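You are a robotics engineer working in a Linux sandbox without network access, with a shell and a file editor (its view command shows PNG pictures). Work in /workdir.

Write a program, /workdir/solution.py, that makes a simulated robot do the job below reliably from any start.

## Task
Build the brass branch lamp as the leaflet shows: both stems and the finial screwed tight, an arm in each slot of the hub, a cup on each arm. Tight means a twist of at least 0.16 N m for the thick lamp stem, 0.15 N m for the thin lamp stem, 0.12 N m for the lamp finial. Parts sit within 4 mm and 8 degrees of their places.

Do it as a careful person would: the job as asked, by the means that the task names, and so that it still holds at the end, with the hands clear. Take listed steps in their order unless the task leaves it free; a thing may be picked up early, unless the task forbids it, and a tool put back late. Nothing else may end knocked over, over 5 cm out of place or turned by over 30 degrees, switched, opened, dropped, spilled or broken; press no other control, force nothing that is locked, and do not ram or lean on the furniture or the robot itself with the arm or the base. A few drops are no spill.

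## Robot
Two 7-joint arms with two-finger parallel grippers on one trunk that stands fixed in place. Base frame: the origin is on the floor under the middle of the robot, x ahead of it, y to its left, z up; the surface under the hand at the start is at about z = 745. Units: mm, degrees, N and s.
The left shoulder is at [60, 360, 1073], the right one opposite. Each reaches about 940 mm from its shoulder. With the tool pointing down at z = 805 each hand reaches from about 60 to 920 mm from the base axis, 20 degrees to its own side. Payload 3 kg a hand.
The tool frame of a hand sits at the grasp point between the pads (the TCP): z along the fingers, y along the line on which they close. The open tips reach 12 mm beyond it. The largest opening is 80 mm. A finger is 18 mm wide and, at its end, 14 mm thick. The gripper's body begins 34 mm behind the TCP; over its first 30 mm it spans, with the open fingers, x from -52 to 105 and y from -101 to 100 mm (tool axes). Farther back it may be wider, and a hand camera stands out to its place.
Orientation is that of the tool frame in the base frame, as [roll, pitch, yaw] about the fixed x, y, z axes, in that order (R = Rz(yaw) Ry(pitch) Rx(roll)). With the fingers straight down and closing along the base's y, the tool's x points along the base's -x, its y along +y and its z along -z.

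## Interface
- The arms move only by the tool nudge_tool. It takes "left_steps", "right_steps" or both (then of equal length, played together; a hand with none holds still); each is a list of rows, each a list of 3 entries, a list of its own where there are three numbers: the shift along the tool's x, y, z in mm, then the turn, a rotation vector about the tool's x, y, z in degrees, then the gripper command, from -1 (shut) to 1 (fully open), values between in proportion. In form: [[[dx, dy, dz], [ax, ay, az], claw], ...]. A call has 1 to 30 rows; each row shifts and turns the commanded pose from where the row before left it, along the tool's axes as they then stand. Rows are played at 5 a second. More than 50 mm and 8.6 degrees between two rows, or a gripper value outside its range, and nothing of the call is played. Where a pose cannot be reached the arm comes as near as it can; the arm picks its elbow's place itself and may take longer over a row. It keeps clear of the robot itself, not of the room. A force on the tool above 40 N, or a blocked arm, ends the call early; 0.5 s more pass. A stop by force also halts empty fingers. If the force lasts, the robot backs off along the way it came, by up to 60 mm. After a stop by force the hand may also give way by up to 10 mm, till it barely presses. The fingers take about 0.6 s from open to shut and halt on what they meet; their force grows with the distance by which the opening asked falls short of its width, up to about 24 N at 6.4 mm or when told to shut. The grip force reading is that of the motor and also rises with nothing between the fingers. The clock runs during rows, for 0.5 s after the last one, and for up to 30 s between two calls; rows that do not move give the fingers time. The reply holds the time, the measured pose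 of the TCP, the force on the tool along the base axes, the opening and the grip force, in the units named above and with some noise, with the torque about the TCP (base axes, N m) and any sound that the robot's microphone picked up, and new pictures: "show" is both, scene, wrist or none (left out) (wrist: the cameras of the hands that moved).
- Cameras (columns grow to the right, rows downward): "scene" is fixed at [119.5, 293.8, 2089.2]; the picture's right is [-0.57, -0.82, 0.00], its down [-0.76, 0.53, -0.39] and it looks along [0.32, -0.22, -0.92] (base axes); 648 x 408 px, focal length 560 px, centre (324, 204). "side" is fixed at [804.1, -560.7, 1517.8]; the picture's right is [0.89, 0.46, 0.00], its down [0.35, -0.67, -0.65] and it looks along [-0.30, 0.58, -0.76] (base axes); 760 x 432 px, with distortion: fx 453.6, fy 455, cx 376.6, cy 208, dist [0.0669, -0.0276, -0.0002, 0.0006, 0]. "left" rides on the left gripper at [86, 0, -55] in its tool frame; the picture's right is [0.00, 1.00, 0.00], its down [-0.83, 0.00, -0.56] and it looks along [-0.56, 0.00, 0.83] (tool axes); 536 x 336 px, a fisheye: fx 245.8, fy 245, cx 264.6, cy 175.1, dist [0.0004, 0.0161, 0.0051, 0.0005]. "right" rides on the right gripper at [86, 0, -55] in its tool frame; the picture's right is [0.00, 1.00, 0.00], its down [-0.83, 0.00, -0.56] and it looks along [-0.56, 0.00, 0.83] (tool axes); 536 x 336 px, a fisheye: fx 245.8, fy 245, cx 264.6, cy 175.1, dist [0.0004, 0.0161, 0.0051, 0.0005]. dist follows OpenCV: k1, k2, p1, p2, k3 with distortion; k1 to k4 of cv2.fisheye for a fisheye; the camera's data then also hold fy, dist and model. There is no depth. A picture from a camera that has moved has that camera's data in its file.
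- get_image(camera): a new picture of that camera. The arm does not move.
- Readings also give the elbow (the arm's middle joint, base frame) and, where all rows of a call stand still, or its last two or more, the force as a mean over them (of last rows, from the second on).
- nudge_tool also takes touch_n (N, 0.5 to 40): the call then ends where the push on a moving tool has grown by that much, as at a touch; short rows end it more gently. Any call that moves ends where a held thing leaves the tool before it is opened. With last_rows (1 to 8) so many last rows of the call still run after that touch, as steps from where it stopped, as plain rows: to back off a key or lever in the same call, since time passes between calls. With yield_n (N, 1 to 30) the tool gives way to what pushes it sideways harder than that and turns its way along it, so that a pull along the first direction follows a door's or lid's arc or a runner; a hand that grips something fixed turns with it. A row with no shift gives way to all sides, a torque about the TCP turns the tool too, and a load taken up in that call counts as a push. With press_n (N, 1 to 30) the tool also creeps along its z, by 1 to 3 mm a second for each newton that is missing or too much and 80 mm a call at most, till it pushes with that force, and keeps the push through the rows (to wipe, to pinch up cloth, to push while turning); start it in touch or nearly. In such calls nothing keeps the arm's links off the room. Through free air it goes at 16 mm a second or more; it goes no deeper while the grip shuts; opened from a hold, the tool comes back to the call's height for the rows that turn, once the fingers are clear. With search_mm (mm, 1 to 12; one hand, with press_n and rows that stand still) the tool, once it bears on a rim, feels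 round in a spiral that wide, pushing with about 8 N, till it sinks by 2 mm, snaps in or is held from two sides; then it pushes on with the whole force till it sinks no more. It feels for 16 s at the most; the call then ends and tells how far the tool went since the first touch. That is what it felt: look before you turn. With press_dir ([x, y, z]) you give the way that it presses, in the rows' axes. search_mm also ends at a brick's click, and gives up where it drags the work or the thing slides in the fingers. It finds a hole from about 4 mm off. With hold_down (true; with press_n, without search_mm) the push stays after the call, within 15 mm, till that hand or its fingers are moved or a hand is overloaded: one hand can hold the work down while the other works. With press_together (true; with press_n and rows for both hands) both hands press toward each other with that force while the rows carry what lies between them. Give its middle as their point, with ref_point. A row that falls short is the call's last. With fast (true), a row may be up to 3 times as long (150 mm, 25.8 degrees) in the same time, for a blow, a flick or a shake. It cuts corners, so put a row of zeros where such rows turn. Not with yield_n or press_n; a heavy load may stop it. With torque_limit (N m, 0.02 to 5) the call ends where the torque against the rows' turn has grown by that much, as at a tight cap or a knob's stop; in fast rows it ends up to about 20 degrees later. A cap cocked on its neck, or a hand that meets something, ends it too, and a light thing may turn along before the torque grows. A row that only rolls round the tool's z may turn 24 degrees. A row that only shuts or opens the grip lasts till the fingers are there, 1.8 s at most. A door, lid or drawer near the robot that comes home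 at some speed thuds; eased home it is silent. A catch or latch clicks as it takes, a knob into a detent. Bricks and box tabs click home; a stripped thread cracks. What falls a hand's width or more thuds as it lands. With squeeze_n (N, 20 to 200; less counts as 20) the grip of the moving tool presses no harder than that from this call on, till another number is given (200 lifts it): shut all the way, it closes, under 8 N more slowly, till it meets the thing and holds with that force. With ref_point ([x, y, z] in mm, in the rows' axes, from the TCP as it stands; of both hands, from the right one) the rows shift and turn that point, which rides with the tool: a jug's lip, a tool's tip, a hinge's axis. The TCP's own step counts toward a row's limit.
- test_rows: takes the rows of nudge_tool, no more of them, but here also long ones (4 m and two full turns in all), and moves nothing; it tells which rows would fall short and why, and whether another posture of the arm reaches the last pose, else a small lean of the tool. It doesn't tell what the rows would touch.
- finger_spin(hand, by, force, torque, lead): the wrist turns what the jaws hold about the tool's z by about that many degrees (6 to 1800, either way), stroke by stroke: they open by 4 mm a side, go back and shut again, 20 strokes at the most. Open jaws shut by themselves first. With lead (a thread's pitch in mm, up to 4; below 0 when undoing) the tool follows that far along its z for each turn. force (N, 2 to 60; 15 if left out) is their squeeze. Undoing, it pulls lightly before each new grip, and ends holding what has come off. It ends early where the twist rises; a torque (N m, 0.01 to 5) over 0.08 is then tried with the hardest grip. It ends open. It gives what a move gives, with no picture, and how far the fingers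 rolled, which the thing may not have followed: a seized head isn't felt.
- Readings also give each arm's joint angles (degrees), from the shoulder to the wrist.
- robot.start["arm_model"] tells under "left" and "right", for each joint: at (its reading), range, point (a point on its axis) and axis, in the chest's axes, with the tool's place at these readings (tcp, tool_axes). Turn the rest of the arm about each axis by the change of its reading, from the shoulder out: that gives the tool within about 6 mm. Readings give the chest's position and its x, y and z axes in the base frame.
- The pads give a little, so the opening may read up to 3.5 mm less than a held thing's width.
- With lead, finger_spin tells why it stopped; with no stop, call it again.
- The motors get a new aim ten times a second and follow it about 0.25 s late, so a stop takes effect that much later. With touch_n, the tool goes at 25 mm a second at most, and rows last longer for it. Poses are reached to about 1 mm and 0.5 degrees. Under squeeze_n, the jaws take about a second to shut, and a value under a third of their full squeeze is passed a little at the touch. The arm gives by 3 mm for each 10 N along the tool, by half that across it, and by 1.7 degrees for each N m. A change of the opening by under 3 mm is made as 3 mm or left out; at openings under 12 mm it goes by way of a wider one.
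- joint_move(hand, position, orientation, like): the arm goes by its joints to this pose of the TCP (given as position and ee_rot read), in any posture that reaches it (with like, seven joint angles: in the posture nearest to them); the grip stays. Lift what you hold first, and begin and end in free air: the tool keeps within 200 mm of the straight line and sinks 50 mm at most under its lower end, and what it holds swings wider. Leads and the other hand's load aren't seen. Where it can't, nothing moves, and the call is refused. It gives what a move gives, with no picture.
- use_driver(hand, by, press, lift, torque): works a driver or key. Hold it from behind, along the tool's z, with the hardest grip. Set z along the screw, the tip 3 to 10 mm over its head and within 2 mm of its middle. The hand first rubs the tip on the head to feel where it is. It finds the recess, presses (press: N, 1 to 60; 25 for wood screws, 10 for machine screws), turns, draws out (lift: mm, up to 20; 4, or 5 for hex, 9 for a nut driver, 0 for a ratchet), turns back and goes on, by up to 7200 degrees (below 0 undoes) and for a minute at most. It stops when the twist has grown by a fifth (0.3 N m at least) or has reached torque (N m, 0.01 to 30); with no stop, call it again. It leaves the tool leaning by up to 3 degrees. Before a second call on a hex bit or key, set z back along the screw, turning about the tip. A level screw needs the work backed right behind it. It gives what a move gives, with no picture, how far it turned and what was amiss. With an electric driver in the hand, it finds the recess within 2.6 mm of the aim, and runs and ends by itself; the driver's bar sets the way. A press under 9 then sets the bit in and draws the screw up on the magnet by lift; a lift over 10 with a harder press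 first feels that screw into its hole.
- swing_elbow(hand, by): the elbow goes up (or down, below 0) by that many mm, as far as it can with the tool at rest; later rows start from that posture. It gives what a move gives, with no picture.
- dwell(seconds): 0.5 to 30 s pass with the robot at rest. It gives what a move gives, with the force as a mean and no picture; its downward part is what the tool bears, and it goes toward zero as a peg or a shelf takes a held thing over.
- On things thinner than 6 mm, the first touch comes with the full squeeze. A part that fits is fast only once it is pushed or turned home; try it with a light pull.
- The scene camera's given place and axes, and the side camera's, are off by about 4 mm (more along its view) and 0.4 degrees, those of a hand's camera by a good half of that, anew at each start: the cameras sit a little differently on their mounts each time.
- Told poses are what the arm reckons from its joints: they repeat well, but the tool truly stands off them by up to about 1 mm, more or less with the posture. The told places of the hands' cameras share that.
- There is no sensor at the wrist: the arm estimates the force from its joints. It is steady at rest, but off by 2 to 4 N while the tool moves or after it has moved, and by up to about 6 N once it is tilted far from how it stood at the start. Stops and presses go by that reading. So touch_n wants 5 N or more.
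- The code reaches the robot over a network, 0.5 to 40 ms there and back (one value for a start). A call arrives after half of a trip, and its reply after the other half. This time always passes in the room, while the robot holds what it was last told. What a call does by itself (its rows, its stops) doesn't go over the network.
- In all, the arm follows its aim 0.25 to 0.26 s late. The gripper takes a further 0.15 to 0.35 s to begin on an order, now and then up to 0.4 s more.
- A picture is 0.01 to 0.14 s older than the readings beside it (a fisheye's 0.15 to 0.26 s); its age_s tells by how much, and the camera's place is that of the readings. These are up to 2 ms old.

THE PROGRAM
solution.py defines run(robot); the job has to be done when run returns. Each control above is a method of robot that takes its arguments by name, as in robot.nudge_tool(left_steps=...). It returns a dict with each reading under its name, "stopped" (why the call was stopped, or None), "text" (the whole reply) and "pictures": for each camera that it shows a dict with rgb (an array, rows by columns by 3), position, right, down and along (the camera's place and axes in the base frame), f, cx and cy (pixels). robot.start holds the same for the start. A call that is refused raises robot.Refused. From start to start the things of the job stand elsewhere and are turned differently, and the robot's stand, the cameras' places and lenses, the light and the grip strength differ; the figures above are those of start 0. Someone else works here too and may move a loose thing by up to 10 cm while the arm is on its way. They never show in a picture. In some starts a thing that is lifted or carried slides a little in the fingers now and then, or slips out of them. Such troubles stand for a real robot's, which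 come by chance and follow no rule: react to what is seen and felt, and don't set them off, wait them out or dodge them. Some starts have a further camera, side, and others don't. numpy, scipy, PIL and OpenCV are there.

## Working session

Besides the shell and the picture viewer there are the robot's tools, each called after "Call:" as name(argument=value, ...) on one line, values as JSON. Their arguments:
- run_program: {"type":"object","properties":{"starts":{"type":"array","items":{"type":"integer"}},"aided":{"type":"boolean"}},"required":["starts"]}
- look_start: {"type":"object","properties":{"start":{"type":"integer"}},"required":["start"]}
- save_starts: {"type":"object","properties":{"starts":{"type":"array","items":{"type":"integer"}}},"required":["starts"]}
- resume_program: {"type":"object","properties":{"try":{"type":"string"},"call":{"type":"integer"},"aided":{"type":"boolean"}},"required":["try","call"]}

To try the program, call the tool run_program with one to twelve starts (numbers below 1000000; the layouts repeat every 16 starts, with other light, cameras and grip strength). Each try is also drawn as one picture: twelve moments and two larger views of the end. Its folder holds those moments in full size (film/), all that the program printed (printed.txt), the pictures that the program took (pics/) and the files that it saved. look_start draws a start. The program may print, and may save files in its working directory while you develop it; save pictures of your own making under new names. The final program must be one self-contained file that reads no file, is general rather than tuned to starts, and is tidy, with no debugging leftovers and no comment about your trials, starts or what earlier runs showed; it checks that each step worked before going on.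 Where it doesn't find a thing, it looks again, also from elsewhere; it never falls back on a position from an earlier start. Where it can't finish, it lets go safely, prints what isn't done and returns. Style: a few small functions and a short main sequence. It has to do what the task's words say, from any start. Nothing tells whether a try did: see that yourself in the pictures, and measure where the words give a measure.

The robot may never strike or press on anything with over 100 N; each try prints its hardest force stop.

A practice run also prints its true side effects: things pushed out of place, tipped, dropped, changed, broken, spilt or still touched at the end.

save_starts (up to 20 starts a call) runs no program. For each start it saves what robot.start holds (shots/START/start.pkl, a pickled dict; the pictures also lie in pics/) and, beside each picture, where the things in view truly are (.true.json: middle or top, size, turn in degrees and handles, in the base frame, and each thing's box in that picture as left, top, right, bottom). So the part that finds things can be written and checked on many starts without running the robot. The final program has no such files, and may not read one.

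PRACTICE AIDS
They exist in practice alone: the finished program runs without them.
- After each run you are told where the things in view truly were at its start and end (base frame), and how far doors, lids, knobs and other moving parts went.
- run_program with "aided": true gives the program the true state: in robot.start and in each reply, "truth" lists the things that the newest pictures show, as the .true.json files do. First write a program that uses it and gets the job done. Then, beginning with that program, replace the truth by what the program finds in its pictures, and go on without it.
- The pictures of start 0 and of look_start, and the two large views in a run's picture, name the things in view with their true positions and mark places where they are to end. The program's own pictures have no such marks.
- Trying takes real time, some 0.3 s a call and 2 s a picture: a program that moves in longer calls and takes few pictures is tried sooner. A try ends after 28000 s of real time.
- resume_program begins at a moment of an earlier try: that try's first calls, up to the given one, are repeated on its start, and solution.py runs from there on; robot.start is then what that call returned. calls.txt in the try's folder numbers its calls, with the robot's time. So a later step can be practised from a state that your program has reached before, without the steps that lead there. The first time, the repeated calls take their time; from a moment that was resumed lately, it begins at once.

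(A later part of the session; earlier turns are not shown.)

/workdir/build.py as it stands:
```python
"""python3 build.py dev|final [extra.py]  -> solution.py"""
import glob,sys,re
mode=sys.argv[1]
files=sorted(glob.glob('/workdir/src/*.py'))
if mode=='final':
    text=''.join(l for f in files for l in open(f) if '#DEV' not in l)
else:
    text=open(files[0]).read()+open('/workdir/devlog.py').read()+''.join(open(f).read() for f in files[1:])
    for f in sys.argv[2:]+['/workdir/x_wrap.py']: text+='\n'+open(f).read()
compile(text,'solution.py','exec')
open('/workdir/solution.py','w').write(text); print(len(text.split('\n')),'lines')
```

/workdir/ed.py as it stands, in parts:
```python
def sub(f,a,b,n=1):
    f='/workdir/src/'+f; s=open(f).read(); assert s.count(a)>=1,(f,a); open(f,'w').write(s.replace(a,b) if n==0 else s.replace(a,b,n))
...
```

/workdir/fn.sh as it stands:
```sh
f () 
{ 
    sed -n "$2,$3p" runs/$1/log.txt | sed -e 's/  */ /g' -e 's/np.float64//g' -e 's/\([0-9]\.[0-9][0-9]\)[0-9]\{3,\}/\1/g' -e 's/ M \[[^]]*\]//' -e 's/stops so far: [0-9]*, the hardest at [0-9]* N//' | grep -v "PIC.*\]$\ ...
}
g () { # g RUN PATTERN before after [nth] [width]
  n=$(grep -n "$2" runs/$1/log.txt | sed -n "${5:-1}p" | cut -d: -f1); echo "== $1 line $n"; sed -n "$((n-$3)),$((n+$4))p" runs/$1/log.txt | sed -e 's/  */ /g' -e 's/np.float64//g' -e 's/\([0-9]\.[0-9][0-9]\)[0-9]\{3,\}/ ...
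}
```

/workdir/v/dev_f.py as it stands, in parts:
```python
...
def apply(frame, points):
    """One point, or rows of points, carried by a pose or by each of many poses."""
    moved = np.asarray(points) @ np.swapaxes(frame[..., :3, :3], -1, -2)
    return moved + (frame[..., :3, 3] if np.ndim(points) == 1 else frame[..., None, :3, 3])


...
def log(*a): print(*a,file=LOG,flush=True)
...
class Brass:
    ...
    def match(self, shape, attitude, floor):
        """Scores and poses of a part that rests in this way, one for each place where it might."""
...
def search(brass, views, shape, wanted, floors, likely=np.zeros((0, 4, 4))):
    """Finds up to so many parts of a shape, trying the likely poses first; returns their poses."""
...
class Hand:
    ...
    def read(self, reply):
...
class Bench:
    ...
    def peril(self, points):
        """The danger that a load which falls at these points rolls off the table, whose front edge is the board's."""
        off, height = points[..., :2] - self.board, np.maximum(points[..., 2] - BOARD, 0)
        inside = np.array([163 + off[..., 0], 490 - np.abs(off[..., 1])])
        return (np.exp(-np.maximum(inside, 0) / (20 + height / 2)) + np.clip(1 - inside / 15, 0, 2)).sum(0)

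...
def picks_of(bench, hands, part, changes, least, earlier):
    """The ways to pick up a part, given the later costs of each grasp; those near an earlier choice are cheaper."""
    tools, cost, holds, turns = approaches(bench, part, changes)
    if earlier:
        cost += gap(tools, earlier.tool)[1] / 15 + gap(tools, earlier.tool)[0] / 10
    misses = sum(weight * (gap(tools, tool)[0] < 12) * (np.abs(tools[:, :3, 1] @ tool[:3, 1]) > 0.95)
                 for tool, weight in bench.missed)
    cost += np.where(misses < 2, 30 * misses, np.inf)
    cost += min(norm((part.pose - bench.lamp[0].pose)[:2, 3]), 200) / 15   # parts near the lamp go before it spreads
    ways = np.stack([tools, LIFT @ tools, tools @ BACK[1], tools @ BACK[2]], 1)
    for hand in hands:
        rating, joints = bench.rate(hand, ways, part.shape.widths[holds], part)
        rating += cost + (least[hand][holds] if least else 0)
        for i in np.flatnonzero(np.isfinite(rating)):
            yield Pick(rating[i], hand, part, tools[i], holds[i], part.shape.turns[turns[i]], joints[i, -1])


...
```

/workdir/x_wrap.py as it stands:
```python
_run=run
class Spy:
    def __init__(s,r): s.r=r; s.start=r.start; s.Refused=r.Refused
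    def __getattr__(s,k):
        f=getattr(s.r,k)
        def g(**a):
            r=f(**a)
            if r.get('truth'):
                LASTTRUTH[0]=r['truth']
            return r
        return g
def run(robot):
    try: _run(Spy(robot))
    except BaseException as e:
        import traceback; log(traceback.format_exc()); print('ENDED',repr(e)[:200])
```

View /workdir/v/where.png

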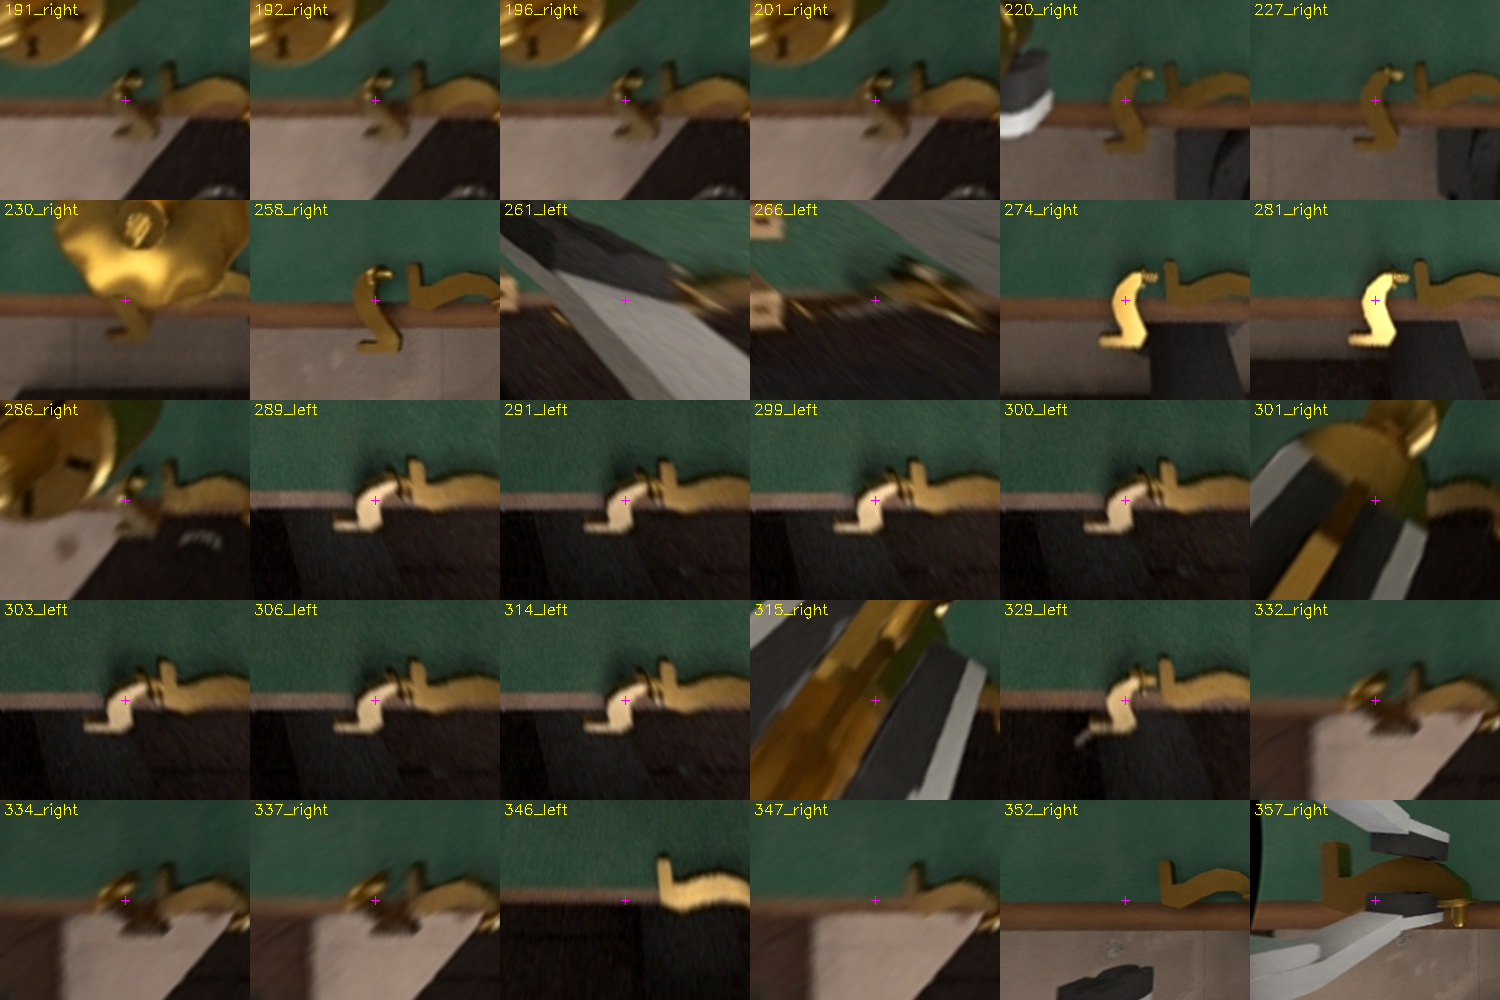

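```bash
cd /workdir; . ./fn.sh; grep -n "TROUBLE" runs/059_start205/log.txt; for n in 1 2 3; do g 059_start205 "TROUBLE.*slipped" 13 0 $n 200; done
```

```text
460:TROUBLE the arm has slipped out
556:TROUBLE the arm has slipped out
1007:TROUBLE the arm has slipped out
1091:TROUBLE the arm was not gripped
1204:TROUBLE the arm was not handed over
1649:TROUBLE the cup was not gripped
== 059_start205 line 460
pick arm right hold 22 cost 26.6 [476.5 138.9 757.9] yaw -50.6 tilt 90.1
 #211 r t714.3 [ 478. 188.6 1016.5] [-179.9, -11.7, -141.8] F [ 0.9 -0.4 -2.1] w 79.9 0.0 q [51 36 2 72 2 83 14] 
 #212 r t715.7 [478.1 188.8 825.8] [180.0, -11.8, -141.7] F [-1.8 0.7 -0.6] w 79.9 0.0 q [50 49 2 80 1 63 13] 
 #213 r PIC 61
 see support 0.91 moved ((0.55), (1.68))
 arm [476.2 138.5 758. ] yaw -49.0 tilt 90.2
 #214 r t717.6 [471.3 184.7 792.2] [179.9, -11.9, -139.6] F [-0.4 0.8 0.1] w 23.6 0.0 q [51 51 1 81 2 60 11] 
 #215 r t721.8 [467.1 180.6 766.7] [-180.0, -11.9, -139.7] F [-1.5 -1.2 1.2] w 23.6 0.0 q [51 53 1 82 2 57 11] 
 short 1.2 low True
 #216 r t722.9 [467.3 180.7 766.7] [-180.0, -11.8, -139.7] F [-1.4 -1. 2.1] w 9.0 30.1 q [51 53 1 82 2 57 11] 
 width 9.0 nominal 9.5
 #217 r t724.0 [466.8 180.5 799.8] [-180.0, -11.8, -139.7] F [ 0.9 -0.6 -0.4] w 0.0 23.8 q [51 49 2 83 2 59 11] stopped in row 3 (right hand): the held thing left the tool; the comma 
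TROUBLE the arm has slipped out
== 059_start205 line 556
 arm [534.9 207.5 758.2] yaw 161.3 tilt 90.0
 #251 l t774.7 [525.5 207.9 791.1] [-179.5, -4.1, 152.4] F [-0.7 -1.7 0.9] w 30.8 0.1 q [ 17 23 1 136 -1 26 -8] 
 #252 l t778.9 [523.1 208.7 765.9] [-179.5, -4.1, 152.4] F [-0.6 -0.6 2.5] w 30.8 0.0 q [ 17 27 1 135 -2 22 -8] stopped in row 18 (left hand): the force on the tool changed by as muc 
 short 1.0 low True
 #253 l t780.0 [523.1 208.8 765.9] [-179.5, -4.1, 152.4] F [-0.7 -0.6 2.5] w 16.9 30.0 q [ 17 27 1 135 -2 22 -8] 
 width 16.9 nominal 16.5
 #254 l t781.2 [523.1 208.6 801.3] [-179.5, -4.1, 152.4] F [-0.9 -0.8 -1.7] w 16.9 29.7 q [ 17 21 1 136 -1 27 -8] 
 #255 l PIC 73
 hold arm support 0.84 81 change [-0.9 0.2 -1. ] [1.2 1.1 2.7]
 arm [535.1 207.7 793.6] yaw 161.4 tilt 90.0
handover left to hold 11 cost 22.8 [620.8 -70. 890. ] yaw 90.0 tilt 0.0
 #256 l t785.0 [592.3 310.9 841.5] [-179.6, -4.1, 152.5] F [-0.5 0.4 1.5] w 0.0 23.6 q [ 4 21 2 128 -3 36 -20] stopped (left hand): the held thing left the tool; the commanded pose 
TROUBLE the arm has slipped out
== 059_start205 line 1007
 arm [693.5 384.3 758.5] yaw -64.3 tilt 89.9
 #472 l t1140.5 [699.5 429.5 791.6] [-179.7, -11.9, -155.1] F [-1.9 -0.6 2.7] w 23.9 0.0 q [-7 44 0 94 5 53 14] 
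 #473 l t1144.6 [695.9 427.2 766.7] [-179.8, -11.8, -155.1] F [-0.8 0. 7.6] w 23.9 0.1 q [-7 46 0 94 5 51 14] 
 short 1.2 low True
 #474 l t1145.7 [695.5 428.1 766.6] [-179.9, -11.6, -155.0] F [-2.4 -0.9 5.8] w 9.0 30.1 q [-7 46 0 94 5 50 14] 
 width 9.0 nominal 9.5
 #475 l t1146.8 [695.3 427.6 800. ] [-179.9, -11.8, -155.1] F [-0.4 -1.6 -0.1] w 9.0 29.6 q [-6 43 0 95 5 53 15] 
 #476 l PIC 135
 hold arm support 0.96 256 change [-0.2 -0.3 0.1] [ 0.5 -0.3 0.3]
 arm [693. 384.5 792. ] yaw -64.2 tilt 89.7
handover left to hold 0 cost 25.1 [620.8 -70. 970. ] yaw 120.0 tilt 0.0
 #477 l t1151.5 [762.4 428. 885.5] [-179.8, -11.7, -155.0] F [-0.4 -0.9 1.7] w 0.0 23.7 q [-6 47 -1 74 4 71 16] stopped (left hand): the held thing left the tool; the commanded pose 
TROUBLE the arm has slipped out
```

```bash
cd /workdir; cat allexpo.sh; cat exposum.py | head -40; ls shots | head -40 | tr '\n' ' '
```

```text
export OMP_NUM_THREADS=1 OPENBLAS_NUM_THREADS=1
(MLOG=v/m1.log python3 expo.py ${1:-0 1 2 3 4 5 6 7} > v/o1.txt 2>&1 &  MLOG=v/m2.log python3 expo.py ${2:-8 9 10 11 12 13 14 15} > v/o2.txt 2>&1; wait); cat v/o1.txt v/o2.txt | grep -v "lamp is built" | sed 's/  */ /g' | cut -c1-200; grep -c "lamp is built" v/o1.txt v/o2.txt; python3 exposum.py
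import pickle,numpy as np,sys
R=[(n,)+r for n in range(16) for r in pickle.load(open(f'v/expo{n}.pkl','rb'))]
who=np.array([r[1] for r in R]); A=np.array([r[3:] for r in R]); N=np.array([r[0] for r in R])
def row(name,m):
    t,e,y,h=A[m].T
    print('%-10s t/run %5.0f'%(name,t.sum()/16),'edge<',*['%d: %5.1f'%(k,t[e<k].sum()/16) for k in(0,30,60,90,120)],' mean h %.0f'%((t*h).sum()/t.sum()),' risk %.2f'%((t*np.where(e<0,1,.5*np.exp(-np.maximum(e,0)/(15+.5*h)))).sum()/16))
for w in sorted(set(who)): row(w,who==w)
row('all',who!='')
t,e,y,h=A.T; r=t*np.where(e<0,1,.5*np.exp(-np.maximum(e,0)/(15+.5*h))); print([round(r[N==n].sum()) for n in range(16)])
0 1 10 11 12 13 14 15 2 3 4 5 6 7 8 9 
```

```bash
cd /workdir; cp -r src v/src_f; grep -h "pick arm\|^START\|^start" v/m1.log v/m2.log | sed 's/  */ /g' | cut -c1-90 > v/order_before.txt; cat > /tmp/e90.py <<'E'
from ed import *
sub('i_plan',"""   # parts near the lamp go before it spreads
""","""   # parts near the lamp go before it spreads
    cost -= 10 * bench.peril(apply(part.pose, part.shape.middle))          # and those at the edge before they are shaken off
""")
E
cat ed.py; PYTHONPATH=. python3 /tmp/e90.py; grep -n "shaken" src/*.py
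```

```text
def sub(f,a,b,n=1):
    f='/workdir/src/'+f; s=open(f).read(); assert s.count(a)>=1,(f,a); open(f,'w').write(s.replace(a,b) if n==0 else s.replace(a,b,n))
def cut(f,a,b,new):
    f='/workdir/src/'+f; s=open(f).read(); i=s.index(a); j=s.index(b,i) if b else len(s); open(f,'w').write(s[:i]+new+s[j:])Traceback (most recent call last):
  File "/tmp/e90.py", line 2, in <module>
    sub('i_plan',"""   # parts near the lamp go before it spreads
    ~~~^^^^^^^^^^^^^^^^^^^^^^^^^^^^^^^^^^^^^^^^^^^^^^^^^^^^^^^^^^
    ""","""   # parts near the lamp go before it spreads
    ^^^^^^^^^^^^^^^^^^^^^^^^^^^^^^^^^^^^^^^^^^^^^^^^^^^^
        cost -= 10 * bench.peril(apply(part.pose, part.shape.middle))          # and those at the edge before they are shaken off
        ^^^^^^^^^^^^^^^^^^^^^^^^^^^^^^^^^^^^^^^^^^^^^^^^^^^^^^^^^^^^^^^^^^^^^^^^^^^^^^^^^^^^^^^^^^^^^^^^^^^^^^^^^^^^^^^^^^^^^^^^^
    """)
    ^^^^
  File "/workdir/ed.py", line 2, in sub
    f='/workdir/src/'+f; s=open(f).read(); assert s.count(a)>=1,(f,a); open(f,'w').write(s.replace(a,b) if n==0 else s.replace(a,b,n))
                           ~~~~^^^
FileNotFoundError: [Errno 2] No such file or directory: '/workdir/src/i_plan'
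```

```bash
cd /workdir; sed -i "s/sub('i_plan'/sub('i_plan.py'/" /tmp/e90.py; PYTHONPATH=. python3 /tmp/e90.py; grep -n "shaken" src/*.py; for m in 1 2; do grep -h "pick arm\|survey foot" v/m$m.log; done | sed 's/  */ /g' | awk '/survey/{printf "\n"; next}{sub(/pick arm /,""); sub(/ yaw.*/,""); sub(/hold /,"h"); sub(/cost /,"c"); printf "%s | ",$0}' > v/order_before.txt; python3 build.py dev x_few.py; timeout 570 bash allexpo.sh | tail -12; cp v/final_d.py solution.py
```

```text
src/i_plan.py:114:    cost -= 10 * bench.peril(apply(part.pose, part.shape.middle))          # and those at the edge before they are shaken off
1941 lines
 sim 1288 cpu 58 rss 189 {}
 sim 1318 cpu 55 rss 192 {}
 sim 1323 cpu 55 rss 196 {}
v/o1.txt:8
v/o2.txt:8
hand_over  t/run   207 edge< 0:   0.0 30:   1.4 60:   9.2 90:  13.1 120:  34.0  mean h 203  risk 27.60
pick       t/run    45 edge< 0:   0.0 30:   7.1 60:  12.3 90:  16.1 120:  23.1  mean h 27  risk 3.03
present    t/run   146 edge< 0:   0.0 30:   0.2 60:   2.2 90:   6.5 120:  15.4  mean h 202  risk 16.18
put_down   t/run     3 edge< 0:   0.0 30:   0.0 60:   0.6 90:   1.0 120:   2.1  mean h 41  risk 0.13
seat       t/run   117 edge< 0:   0.0 30:   0.0 60:   2.6 90:   6.5 120:  17.2  mean h 162  risk 11.21
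all        t/run   518 edge< 0:   0.0 30:   8.6 60:  26.9 90:  43.3 120:  91.8  mean h 177  risk 58.16
[68, 65, 57, 60, 57, 57, 53, 74, 54, 66, 43, 65, 52, 50, 56, 54]
```

```bash
cd /workdir; for m in 1 2; do grep -h "pick arm\|survey foot" v/m$m.log; done | sed 's/  */ /g' | awk '/survey/{printf "\n"; next}{sub(/pick arm /,""); sub(/ yaw.*/,""); sub(/hold /,"h"); sub(/cost /,"c"); printf "%s | ",$0}' > v/order_after.txt; python3 - <<'E'
import re
b=open('/workdir/v/order_before.txt').read().strip().split('\n'); a=open('/workdir/v/order_after.txt').read().strip().split('\n')
def s(l): return ' '.join('%s%s(%d,%d)'%(m[0][0],m[1],float(m[2]),float(m[3])) for m in re.findall(r'(left|right) h(\d+) c\S+ \[ ?(\S+) (\S+)',l))
for i,(x,y) in enumerate(zip(b,a)):
    print(i,'B',s(x)); 
    if s(x)!=s(y): print(i,'A',s(y))
E
grep -c TROUBLE v/m1.log v/m2.log
```

```text
0 B l0(661,276) l23(540,165) l6(605,276) l12(771,276) l7(716,276)
1 B r18(522,75) l22(547,217) l7(716,275) l13(543,290) l50(790,279)
2 B l0(661,326) l18(585,260) l6(716,326) r50(542,176) l50(523,381)
3 B l22(674,410) l43(461,205) l6(561,275) l12(616,275) l43(418,434)
3 A l22(674,410) l43(418,434) l43(461,205) l12(616,275) l7(561,275)
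4 B l43(485,148) l22(416,283) l43(461,244) l18(484,314) l12(635,333)
4 A r23(416,283) r43(485,148) l43(461,244) l18(484,314) l12(635,333)
5 B l43(467,166) r1(506,275) l6(561,275) l20(426,393) l7(671,275)
5 A l43(467,166) r1(506,275) l41(426,393) l12(561,275) l7(671,275)
6 B l0(666,226) l22(697,320) l43(474,51) r43(458,125) l6(721,226)
6 A l43(458,125) l22(474,51) l6(666,226) l22(697,320) l6(721,226)
7 B l43(527,175) r43(514,226) l6(605,275) l42(797,430) l19(813,265)
8 B l22(516,6) l6(722,225) l43(489,117) l22(739,363) r43(466,149)
8 A l22(516,6) l43(466,149) l43(489,117) l22(739,363) l6(722,225)
9 B r23(531,168) r1(605,175) l6(661,175) l12(716,175) l6(771,175)
10 B r0(451,226) l43(459,110) l6(616,226) l23(525,289) l21(702,299)
11 B r18(519,142) r6(539,213) l6(771,225) l12(716,225) l39(513,275)
11 A r18(519,142) r6(539,213) l39(513,275) l12(771,225) l7(716,225)
12 B l0(617,325) l18(458,141) l6(561,325) r43(426,319) l12(690,356)
13 B r22(476,139) l43(535,207) l22(489,465) l31(565,325) l22(693,384)
14 B l6(616,276) r43(417,131) r9(420,216) r43(519,279) l7(671,276)
14 A l43(417,131) l9(420,216) l6(616,276) r43(519,279) l7(671,276)
15 B r0(556,226) l6(611,225) r31(479,162) l43(469,114) l51(688,290)
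15 A r0(556,226) l39(469,114) l22(479,162) l6(611,225) l51(688,290)
v/m1.log:0
v/m2.log:0
```

```bash
cd /workdir; cat holdstat.py | head -40; timeout 200 python3 holdstat.py 2>&1 | tail -45
```

```text
import re,sys,glob,numpy as np
def nums(s): return [float(x) for x in re.findall(r'-?\d+\.?\d*(?:e-?\d+)?',s)]
for d in sorted(sum((glob.glob('runs/%s_start*'%r) for r in sys.argv[1:]),[])):
    L=open(d+'/log.txt').read().split('\n')
    for i,l in enumerate(L):
        m=re.match(r'\s+hold (.*) support (\S+) (\S+) change \[(.*?)\] \[(.*?)\]',l)
        if not m: continue
        t=re.search(r'tilt (\S+) \| middle-truth \[(.*?)\] true yaw (\S+) tilt (\S+)',L[i+1])
        if not t: continue
        e=np.array(nums(t[2])); dt=float(t[1])-float(t[4]); ch=np.array(nums(m[5]))
        pics=''.join(x.split()[1] for x in L[max(0,i-3):i] if ' PIC ' in x)
        if np.linalg.norm(e)>2.8 or (abs(dt)>3.5 and float(t[4])<20): print(d[5:],i+1,m[1],m[2],m[3],pics,'chg',m[4],'|',m[5],'err',e,'tilt',t[1],t[4])
```

```bash
cd /workdir; for m in 1 2; do grep -h "pick arm\|survey foot" v/m$m.log; done | sed 's/  */ /g; s/\[ /[/' | python3 -c "
import sys,re
i=-1
for l in sys.stdin:
    x,y,z=map(float,re.search(r'\[(\S+) (\S+) (\S+?) ?\]',l).groups())
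    if 'survey' in l: i+=1; fx=x; k=0; continue
    k+=1
    inside=163+x-(fx-20)
    if inside<25: print(i,'nth',k,'inside %.0f'%inside,l.strip()[9:])
"
```

```text
1 nth 1 inside 14 right hold 18 cost 21.5 [522.3 75.9 755.4] yaw 16.7 tilt 89.9
2 nth 5 inside 15 left hold 50 cost 47.1 [523.4 381.2 755.2] yaw -123.2 tilt 89.6
3 nth 2 inside 11 left hold 43 cost 29.0 [418. 434.3 754.5] yaw -90.0 tilt 90.1
4 nth 1 inside 9 right hold 23 cost 20.7 [416.5 283.5 758.3] yaw 120.1 tilt 89.9
5 nth 3 inside 19 left hold 41 cost 32.8 [426.9 393.8 758.1] yaw -134.0 tilt 90.0
6 nth 1 inside 1 left hold 43 cost 20.6 [458.9 125.1 754.6] yaw -1.4 tilt 91.0
6 nth 2 inside 16 left hold 22 cost 21.7 [474.1 51.7 758.2] yaw -85.1 tilt 90.0
7 nth 1 inside 20 left hold 43 cost 27.9 [527. 175.4 758.4] yaw -98.9 tilt 90.0
7 nth 2 inside 7 right hold 43 cost 22.3 [514.4 226. 755.8] yaw 35.6 tilt 84.7
8 nth 2 inside 8 left hold 43 cost 26.8 [466.4 149.5 756.2] yaw 46.6 tilt 82.6
9 nth 1 inside 24 right hold 23 cost 25.7 [531.3 168.9 758.7] yaw 126.8 tilt 89.9
11 nth 1 inside 11 right hold 18 cost 22.2 [519.3 142.8 754.9] yaw -4.7 tilt 89.9
11 nth 3 inside 5 left hold 39 cost 32.6 [513.1 275.2 755.6] yaw 84.3 tilt 70.2
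12 nth 4 inside 18 right hold 43 cost 34.1 [426.4 319.5 757.7] yaw -25.0 tilt 90.1
13 nth 1 inside 19 right hold 22 cost 39.6 [476.7 139.4 757.8] yaw -51.1 tilt 99.0
14 nth 1 inside 10 left hold 43 cost 24.8 [417.5 131.2 757.5] yaw -57.3 tilt 104.8
14 nth 2 inside 12 left hold 9 cost 23.2 [420.3 216.2 767. ] yaw 97.4 tilt 13.9
15 nth 2 inside 11 left hold 39 cost 31.2 [469.7 114.9 756.4] yaw -26.8 tilt 95.5
15 nth 3 inside 22 left hold 22 cost 24.6 [479.8 162.1 758.5] yaw 134.4 tilt 90.0
```

```bash
cd /workdir; python3 - <<'E'
import re,glob,collections
S=collections.defaultdict(collections.Counter)
for f in sorted(glob.glob('runs/0[3-5]*_start*/log.txt')):
    if int(f[5:8])<36: continue
    cur=None
    for l in open(f):
        m=re.match(r'pick (.*) (left|right) hold (\d+)',l)
        if m:
            cur=int(m[3]) if m[1]=='arm' else None
            if cur is not None: S[cur]['n']+=1
        elif l.startswith('TROUBLE') and cur is not None:
            S[cur][l[8:].strip()[8:26]]+=1; cur=None
        elif l.startswith('seat '): cur=None
for k in sorted(S): print(k,dict(S[k]))
E
grep -n "def arm_grasps" -A24 src/b_shapes.py | cut -c1-170
```

```text
0 {'n': 13}
1 {'n': 14, ' arm was stopped o': 1, 'is not where it wa': 2, 'was not gripped': 1}
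2 {'n': 1, 't arm was stopped ': 1}
3 {'n': 2, 'was not gripped': 2}
4 {'n': 2, 'was not gripped': 1}
6 {'n': 48, 'was not handed ove': 1, 'has slipped out': 2}
7 {'n': 18, 'has slipped out': 2}
9 {'n': 5}
12 {'n': 9, 'was not handed ove': 1}
13 {'n': 2}
18 {'n': 21, 'has slipped out': 2, 't arm was stopped ': 1, 'was not gripped': 2}
19 {'n': 4, 'was not gripped': 3}
21 {'n': 3, 'was not gripped': 2}
22 {'n': 47, 'has slipped out': 10, 'was not handed ove': 1}
23 {'n': 6, 'was not gripped': 2}
24 {'n': 1}
31 {'n': 2}
39 {'n': 1}
41 {'n': 1}
42 {'n': 1}
43 {'n': 38, 'was not gripped': 2, 'is not where it wa': 1, 'has slipped out': 2}
46 {'n': 1, 'was not gripped': 1}
47 {'n': 1}
50 {'n': 17, 'can seat the arm': 1, 'was not gripped': 2, 'was not handed ove': 2}
51 {'n': 11, 'is not seen in the': 1, 'was not handed ove': 1}
```

```bash
cd /workdir; python3 - <<'E'
import re,glob,collections
for f in sorted(glob.glob('runs/0[3-5]*_start*/log.txt')):
    if int(f[5:8])<30: continue
    cur=None; out=[]; L=open(f).read().split('\n'); n22=0
    for i,l in enumerate(L):
        m=re.match(r'pick (.*) (left|right) hold (\d+)',l)
        if m: cur=(m[1],int(m[3])); phase='pick'; n22+=cur==('arm',22)
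        elif l.startswith('handover'): phase+='+h'
        elif l.startswith('seat '): phase+='+seat'
        elif l.startswith('TROUBLE') and 'slipped' in l and cur: out.append('%s%d:%s'%(*cur,phase))
    if out: print(f[5:-8],'n22',n22,out)
E
grep -n "ARM" src/b_shapes.py | cut -c1-200; sed -n '/def edge_grasps/,/^$/p' src/b_shapes.py
```

```text
034_start45 n22 5 ['arm22:pick']
035_start49 n22 2 ['thin stem1:pick+h']
038_start116 n22 2 ['arm22:pick']
038_start123 n22 3 ['hub1:pick+seat', 'arm22:pick', 'arm18:pick', 'arm7:pick+h']
038_start126 n22 0 ['thick stem1:pick', 'dish0:pick']
039_start128 n22 1 ['arm6:pick', 'arm12:pick+h+h+h+seat', 'cup0:pick+seat', 'cup1:pick+h+seat']
039_start129 n22 4 ['arm22:pick+h', 'arm22:pick+h+seat', 'cup0:pick+seat', 'cup1:pick+h+seat']
039_start130 n22 0 ['arm9:pick+h+seat', 'cup0:pick+seat', 'cup0:pick+seat']
039_start131 n22 2 ['thin stem1:pick', 'arm22:pick+h+seat', 'cup0:pick', 'cup0:pick+seat', 'cup0:pick+seat', 'cup0:pick+seat']
039_start133 n22 0 ['arm6:pick+h+h+seat', 'cup0:pick+seat', 'cup3:pick+h+seat']
039_start134 n22 2 ['finial1:pick', 'arm50:pick+h+h+seat', 'cup0:pick+seat', 'cup1:pick+h+seat']
039_start137 n22 1 ['arm6:pick+h+h+seat', 'cup0:pick+seat', 'cup0:pick+seat']
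039_start138 n22 1 ['thin stem1:pick', 'arm22:pick+h+seat']
041_start140 n22 0 ['cup0:pick+seat']
041_start149 n22 0 ['arm6:pick']
041_start156 n22 4 ['arm22:pick', 'arm22:pick', 'arm22:pick']
041_start161 n22 3 ['dish0:pick+seat', 'arm22:pick', 'arm22:pick', 'arm18:pick+h', 'arm7:pick']
044_start168 n22 2 ['cup0:pick+seat']
059_start199 n22 0 ['arm43:pick']
059_start205 n22 6 ['arm22:pick', 'arm43:pick+h', 'arm22:pick+h']
109:ARM_SEATING = [grasp for x, z, lean in [(13, 1, 20), (11, 1, 24), (10, 1, 28), (8, 2, 33), (6, 3, 40)]
111:ARM = Shape("arm", plates([(-43, -3.9), (-43, -19.3), (-41.4, -22.5), (-34.4, -22.5), (-32.8, -19.3), (-32.8, -3.9)],
118:            ARM_SEATING + by_faces(8, 0, 0, 12) + by_faces(-24, 9, -45, sides=[0]) + by_faces(-36, 3, -100)
122:            seating=len(ARM_SEATING), step=360, entry=19.3, tip=(-38, 0, -22.5))
131:KIT = {FOOT: 1, DISH: 1, HUB: 1, THICK: 1, CUP: 5, THIN: 1, ARM: 5, FINIAL: 1}
```

```bash
cd /workdir; python3 build.py final; python3 lint.py; cp solution.py v/final_g.py; grep -c "DEV" solution.py; diff v/final_e.py solution.py | head -90
```

```text
1838 lines
long fn travel 35
long fn fetch 29
0 triple blanks
0
677a678,682
>     @property
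>     def slotted(self):
>         """Whether it is an arm that stands upright, as it does in a slot."""
>         return self.shape is ARM and self.pose[2, 2] > 0.99
> 
1103a1109,1110
>     if part.slotted:   # it cannot turn to suit the fingers, and would jam
>         keep &= (tools * ideal)[:, :3, 1].sum(1) > 0.998
1118a1126
>     cost -= 10 * bench.peril(apply(part.pose, part.shape.middle))          # and those at the edge before they are shaken off
1217,1219c1225,1241
< def pick(bench, choice, least=None):
<     """Looks at the chosen part from close by, adjusts the grasp to it and lifts it; returns the hand."""
<     hand, part, shape = choice.hand, choice.part, choice.part.shape
---
> def lift(bench, hand):
>     """Lifts the part just gripped; an arm in a slot is drawn out gently, and put back if it jams."""
>     start, slotted = hand.aim, hand.part.slotted
>     free = hand.go(LIFT @ start, 3, touch_n=12) if slotted else hand.go(LIFT @ start, 12)
>     if free and not hand.empty:
>         return
>     bench.missed.append((start, 0.3))   # another grasp may do better
>     if hand.slipped or hand.empty or not slotted:
>         raise hand.mishap()
>     hand.feel(start, 3)
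>     let_go(hand)
>     raise Trouble("the arm jams in its slot")
> 
> 
> def come_near(bench, choice, least):
>     """Looks at the chosen part from close by, and returns the pick as adjusted to what is seen."""
>     hand, part = choice.hand, choice.part
1223c1245,1247
<         choice = sight(bench, part, [hand.look()]) and any_pick(bench, [hand], [part], least, choice)
---
>         if not sight(bench, part, [hand.look()]):
>             raise Trouble(f"the {part.shape.name} is not where it was")
>         earlier, choice = choice, any_pick(bench, [hand], [part], least, choice)
1225c1249,1250
<             raise Trouble(f"the {shape.name} is not where it was")
---
>             bench.missed.append((earlier.tool, 0.6))
>             raise Trouble(f"there is no room to grip the {part.shape.name}")
1227a1253,1259
>     return choice
> 
> 
> def pick(bench, choice, least=None):
>     """Grips the chosen part and lifts it; returns the hand."""
>     hand, part, shape = choice.hand, choice.part, choice.part.shape
>     choice = come_near(bench, choice, least)
1239,1241c1271
<     if not hand.go(LIFT @ hand.aim, 12) or hand.empty:
<         bench.missed.append((choice.tool, 0.3))   # the grip may have been too shallow
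<         raise hand.mishap()
---
>     lift(bench, hand)
```

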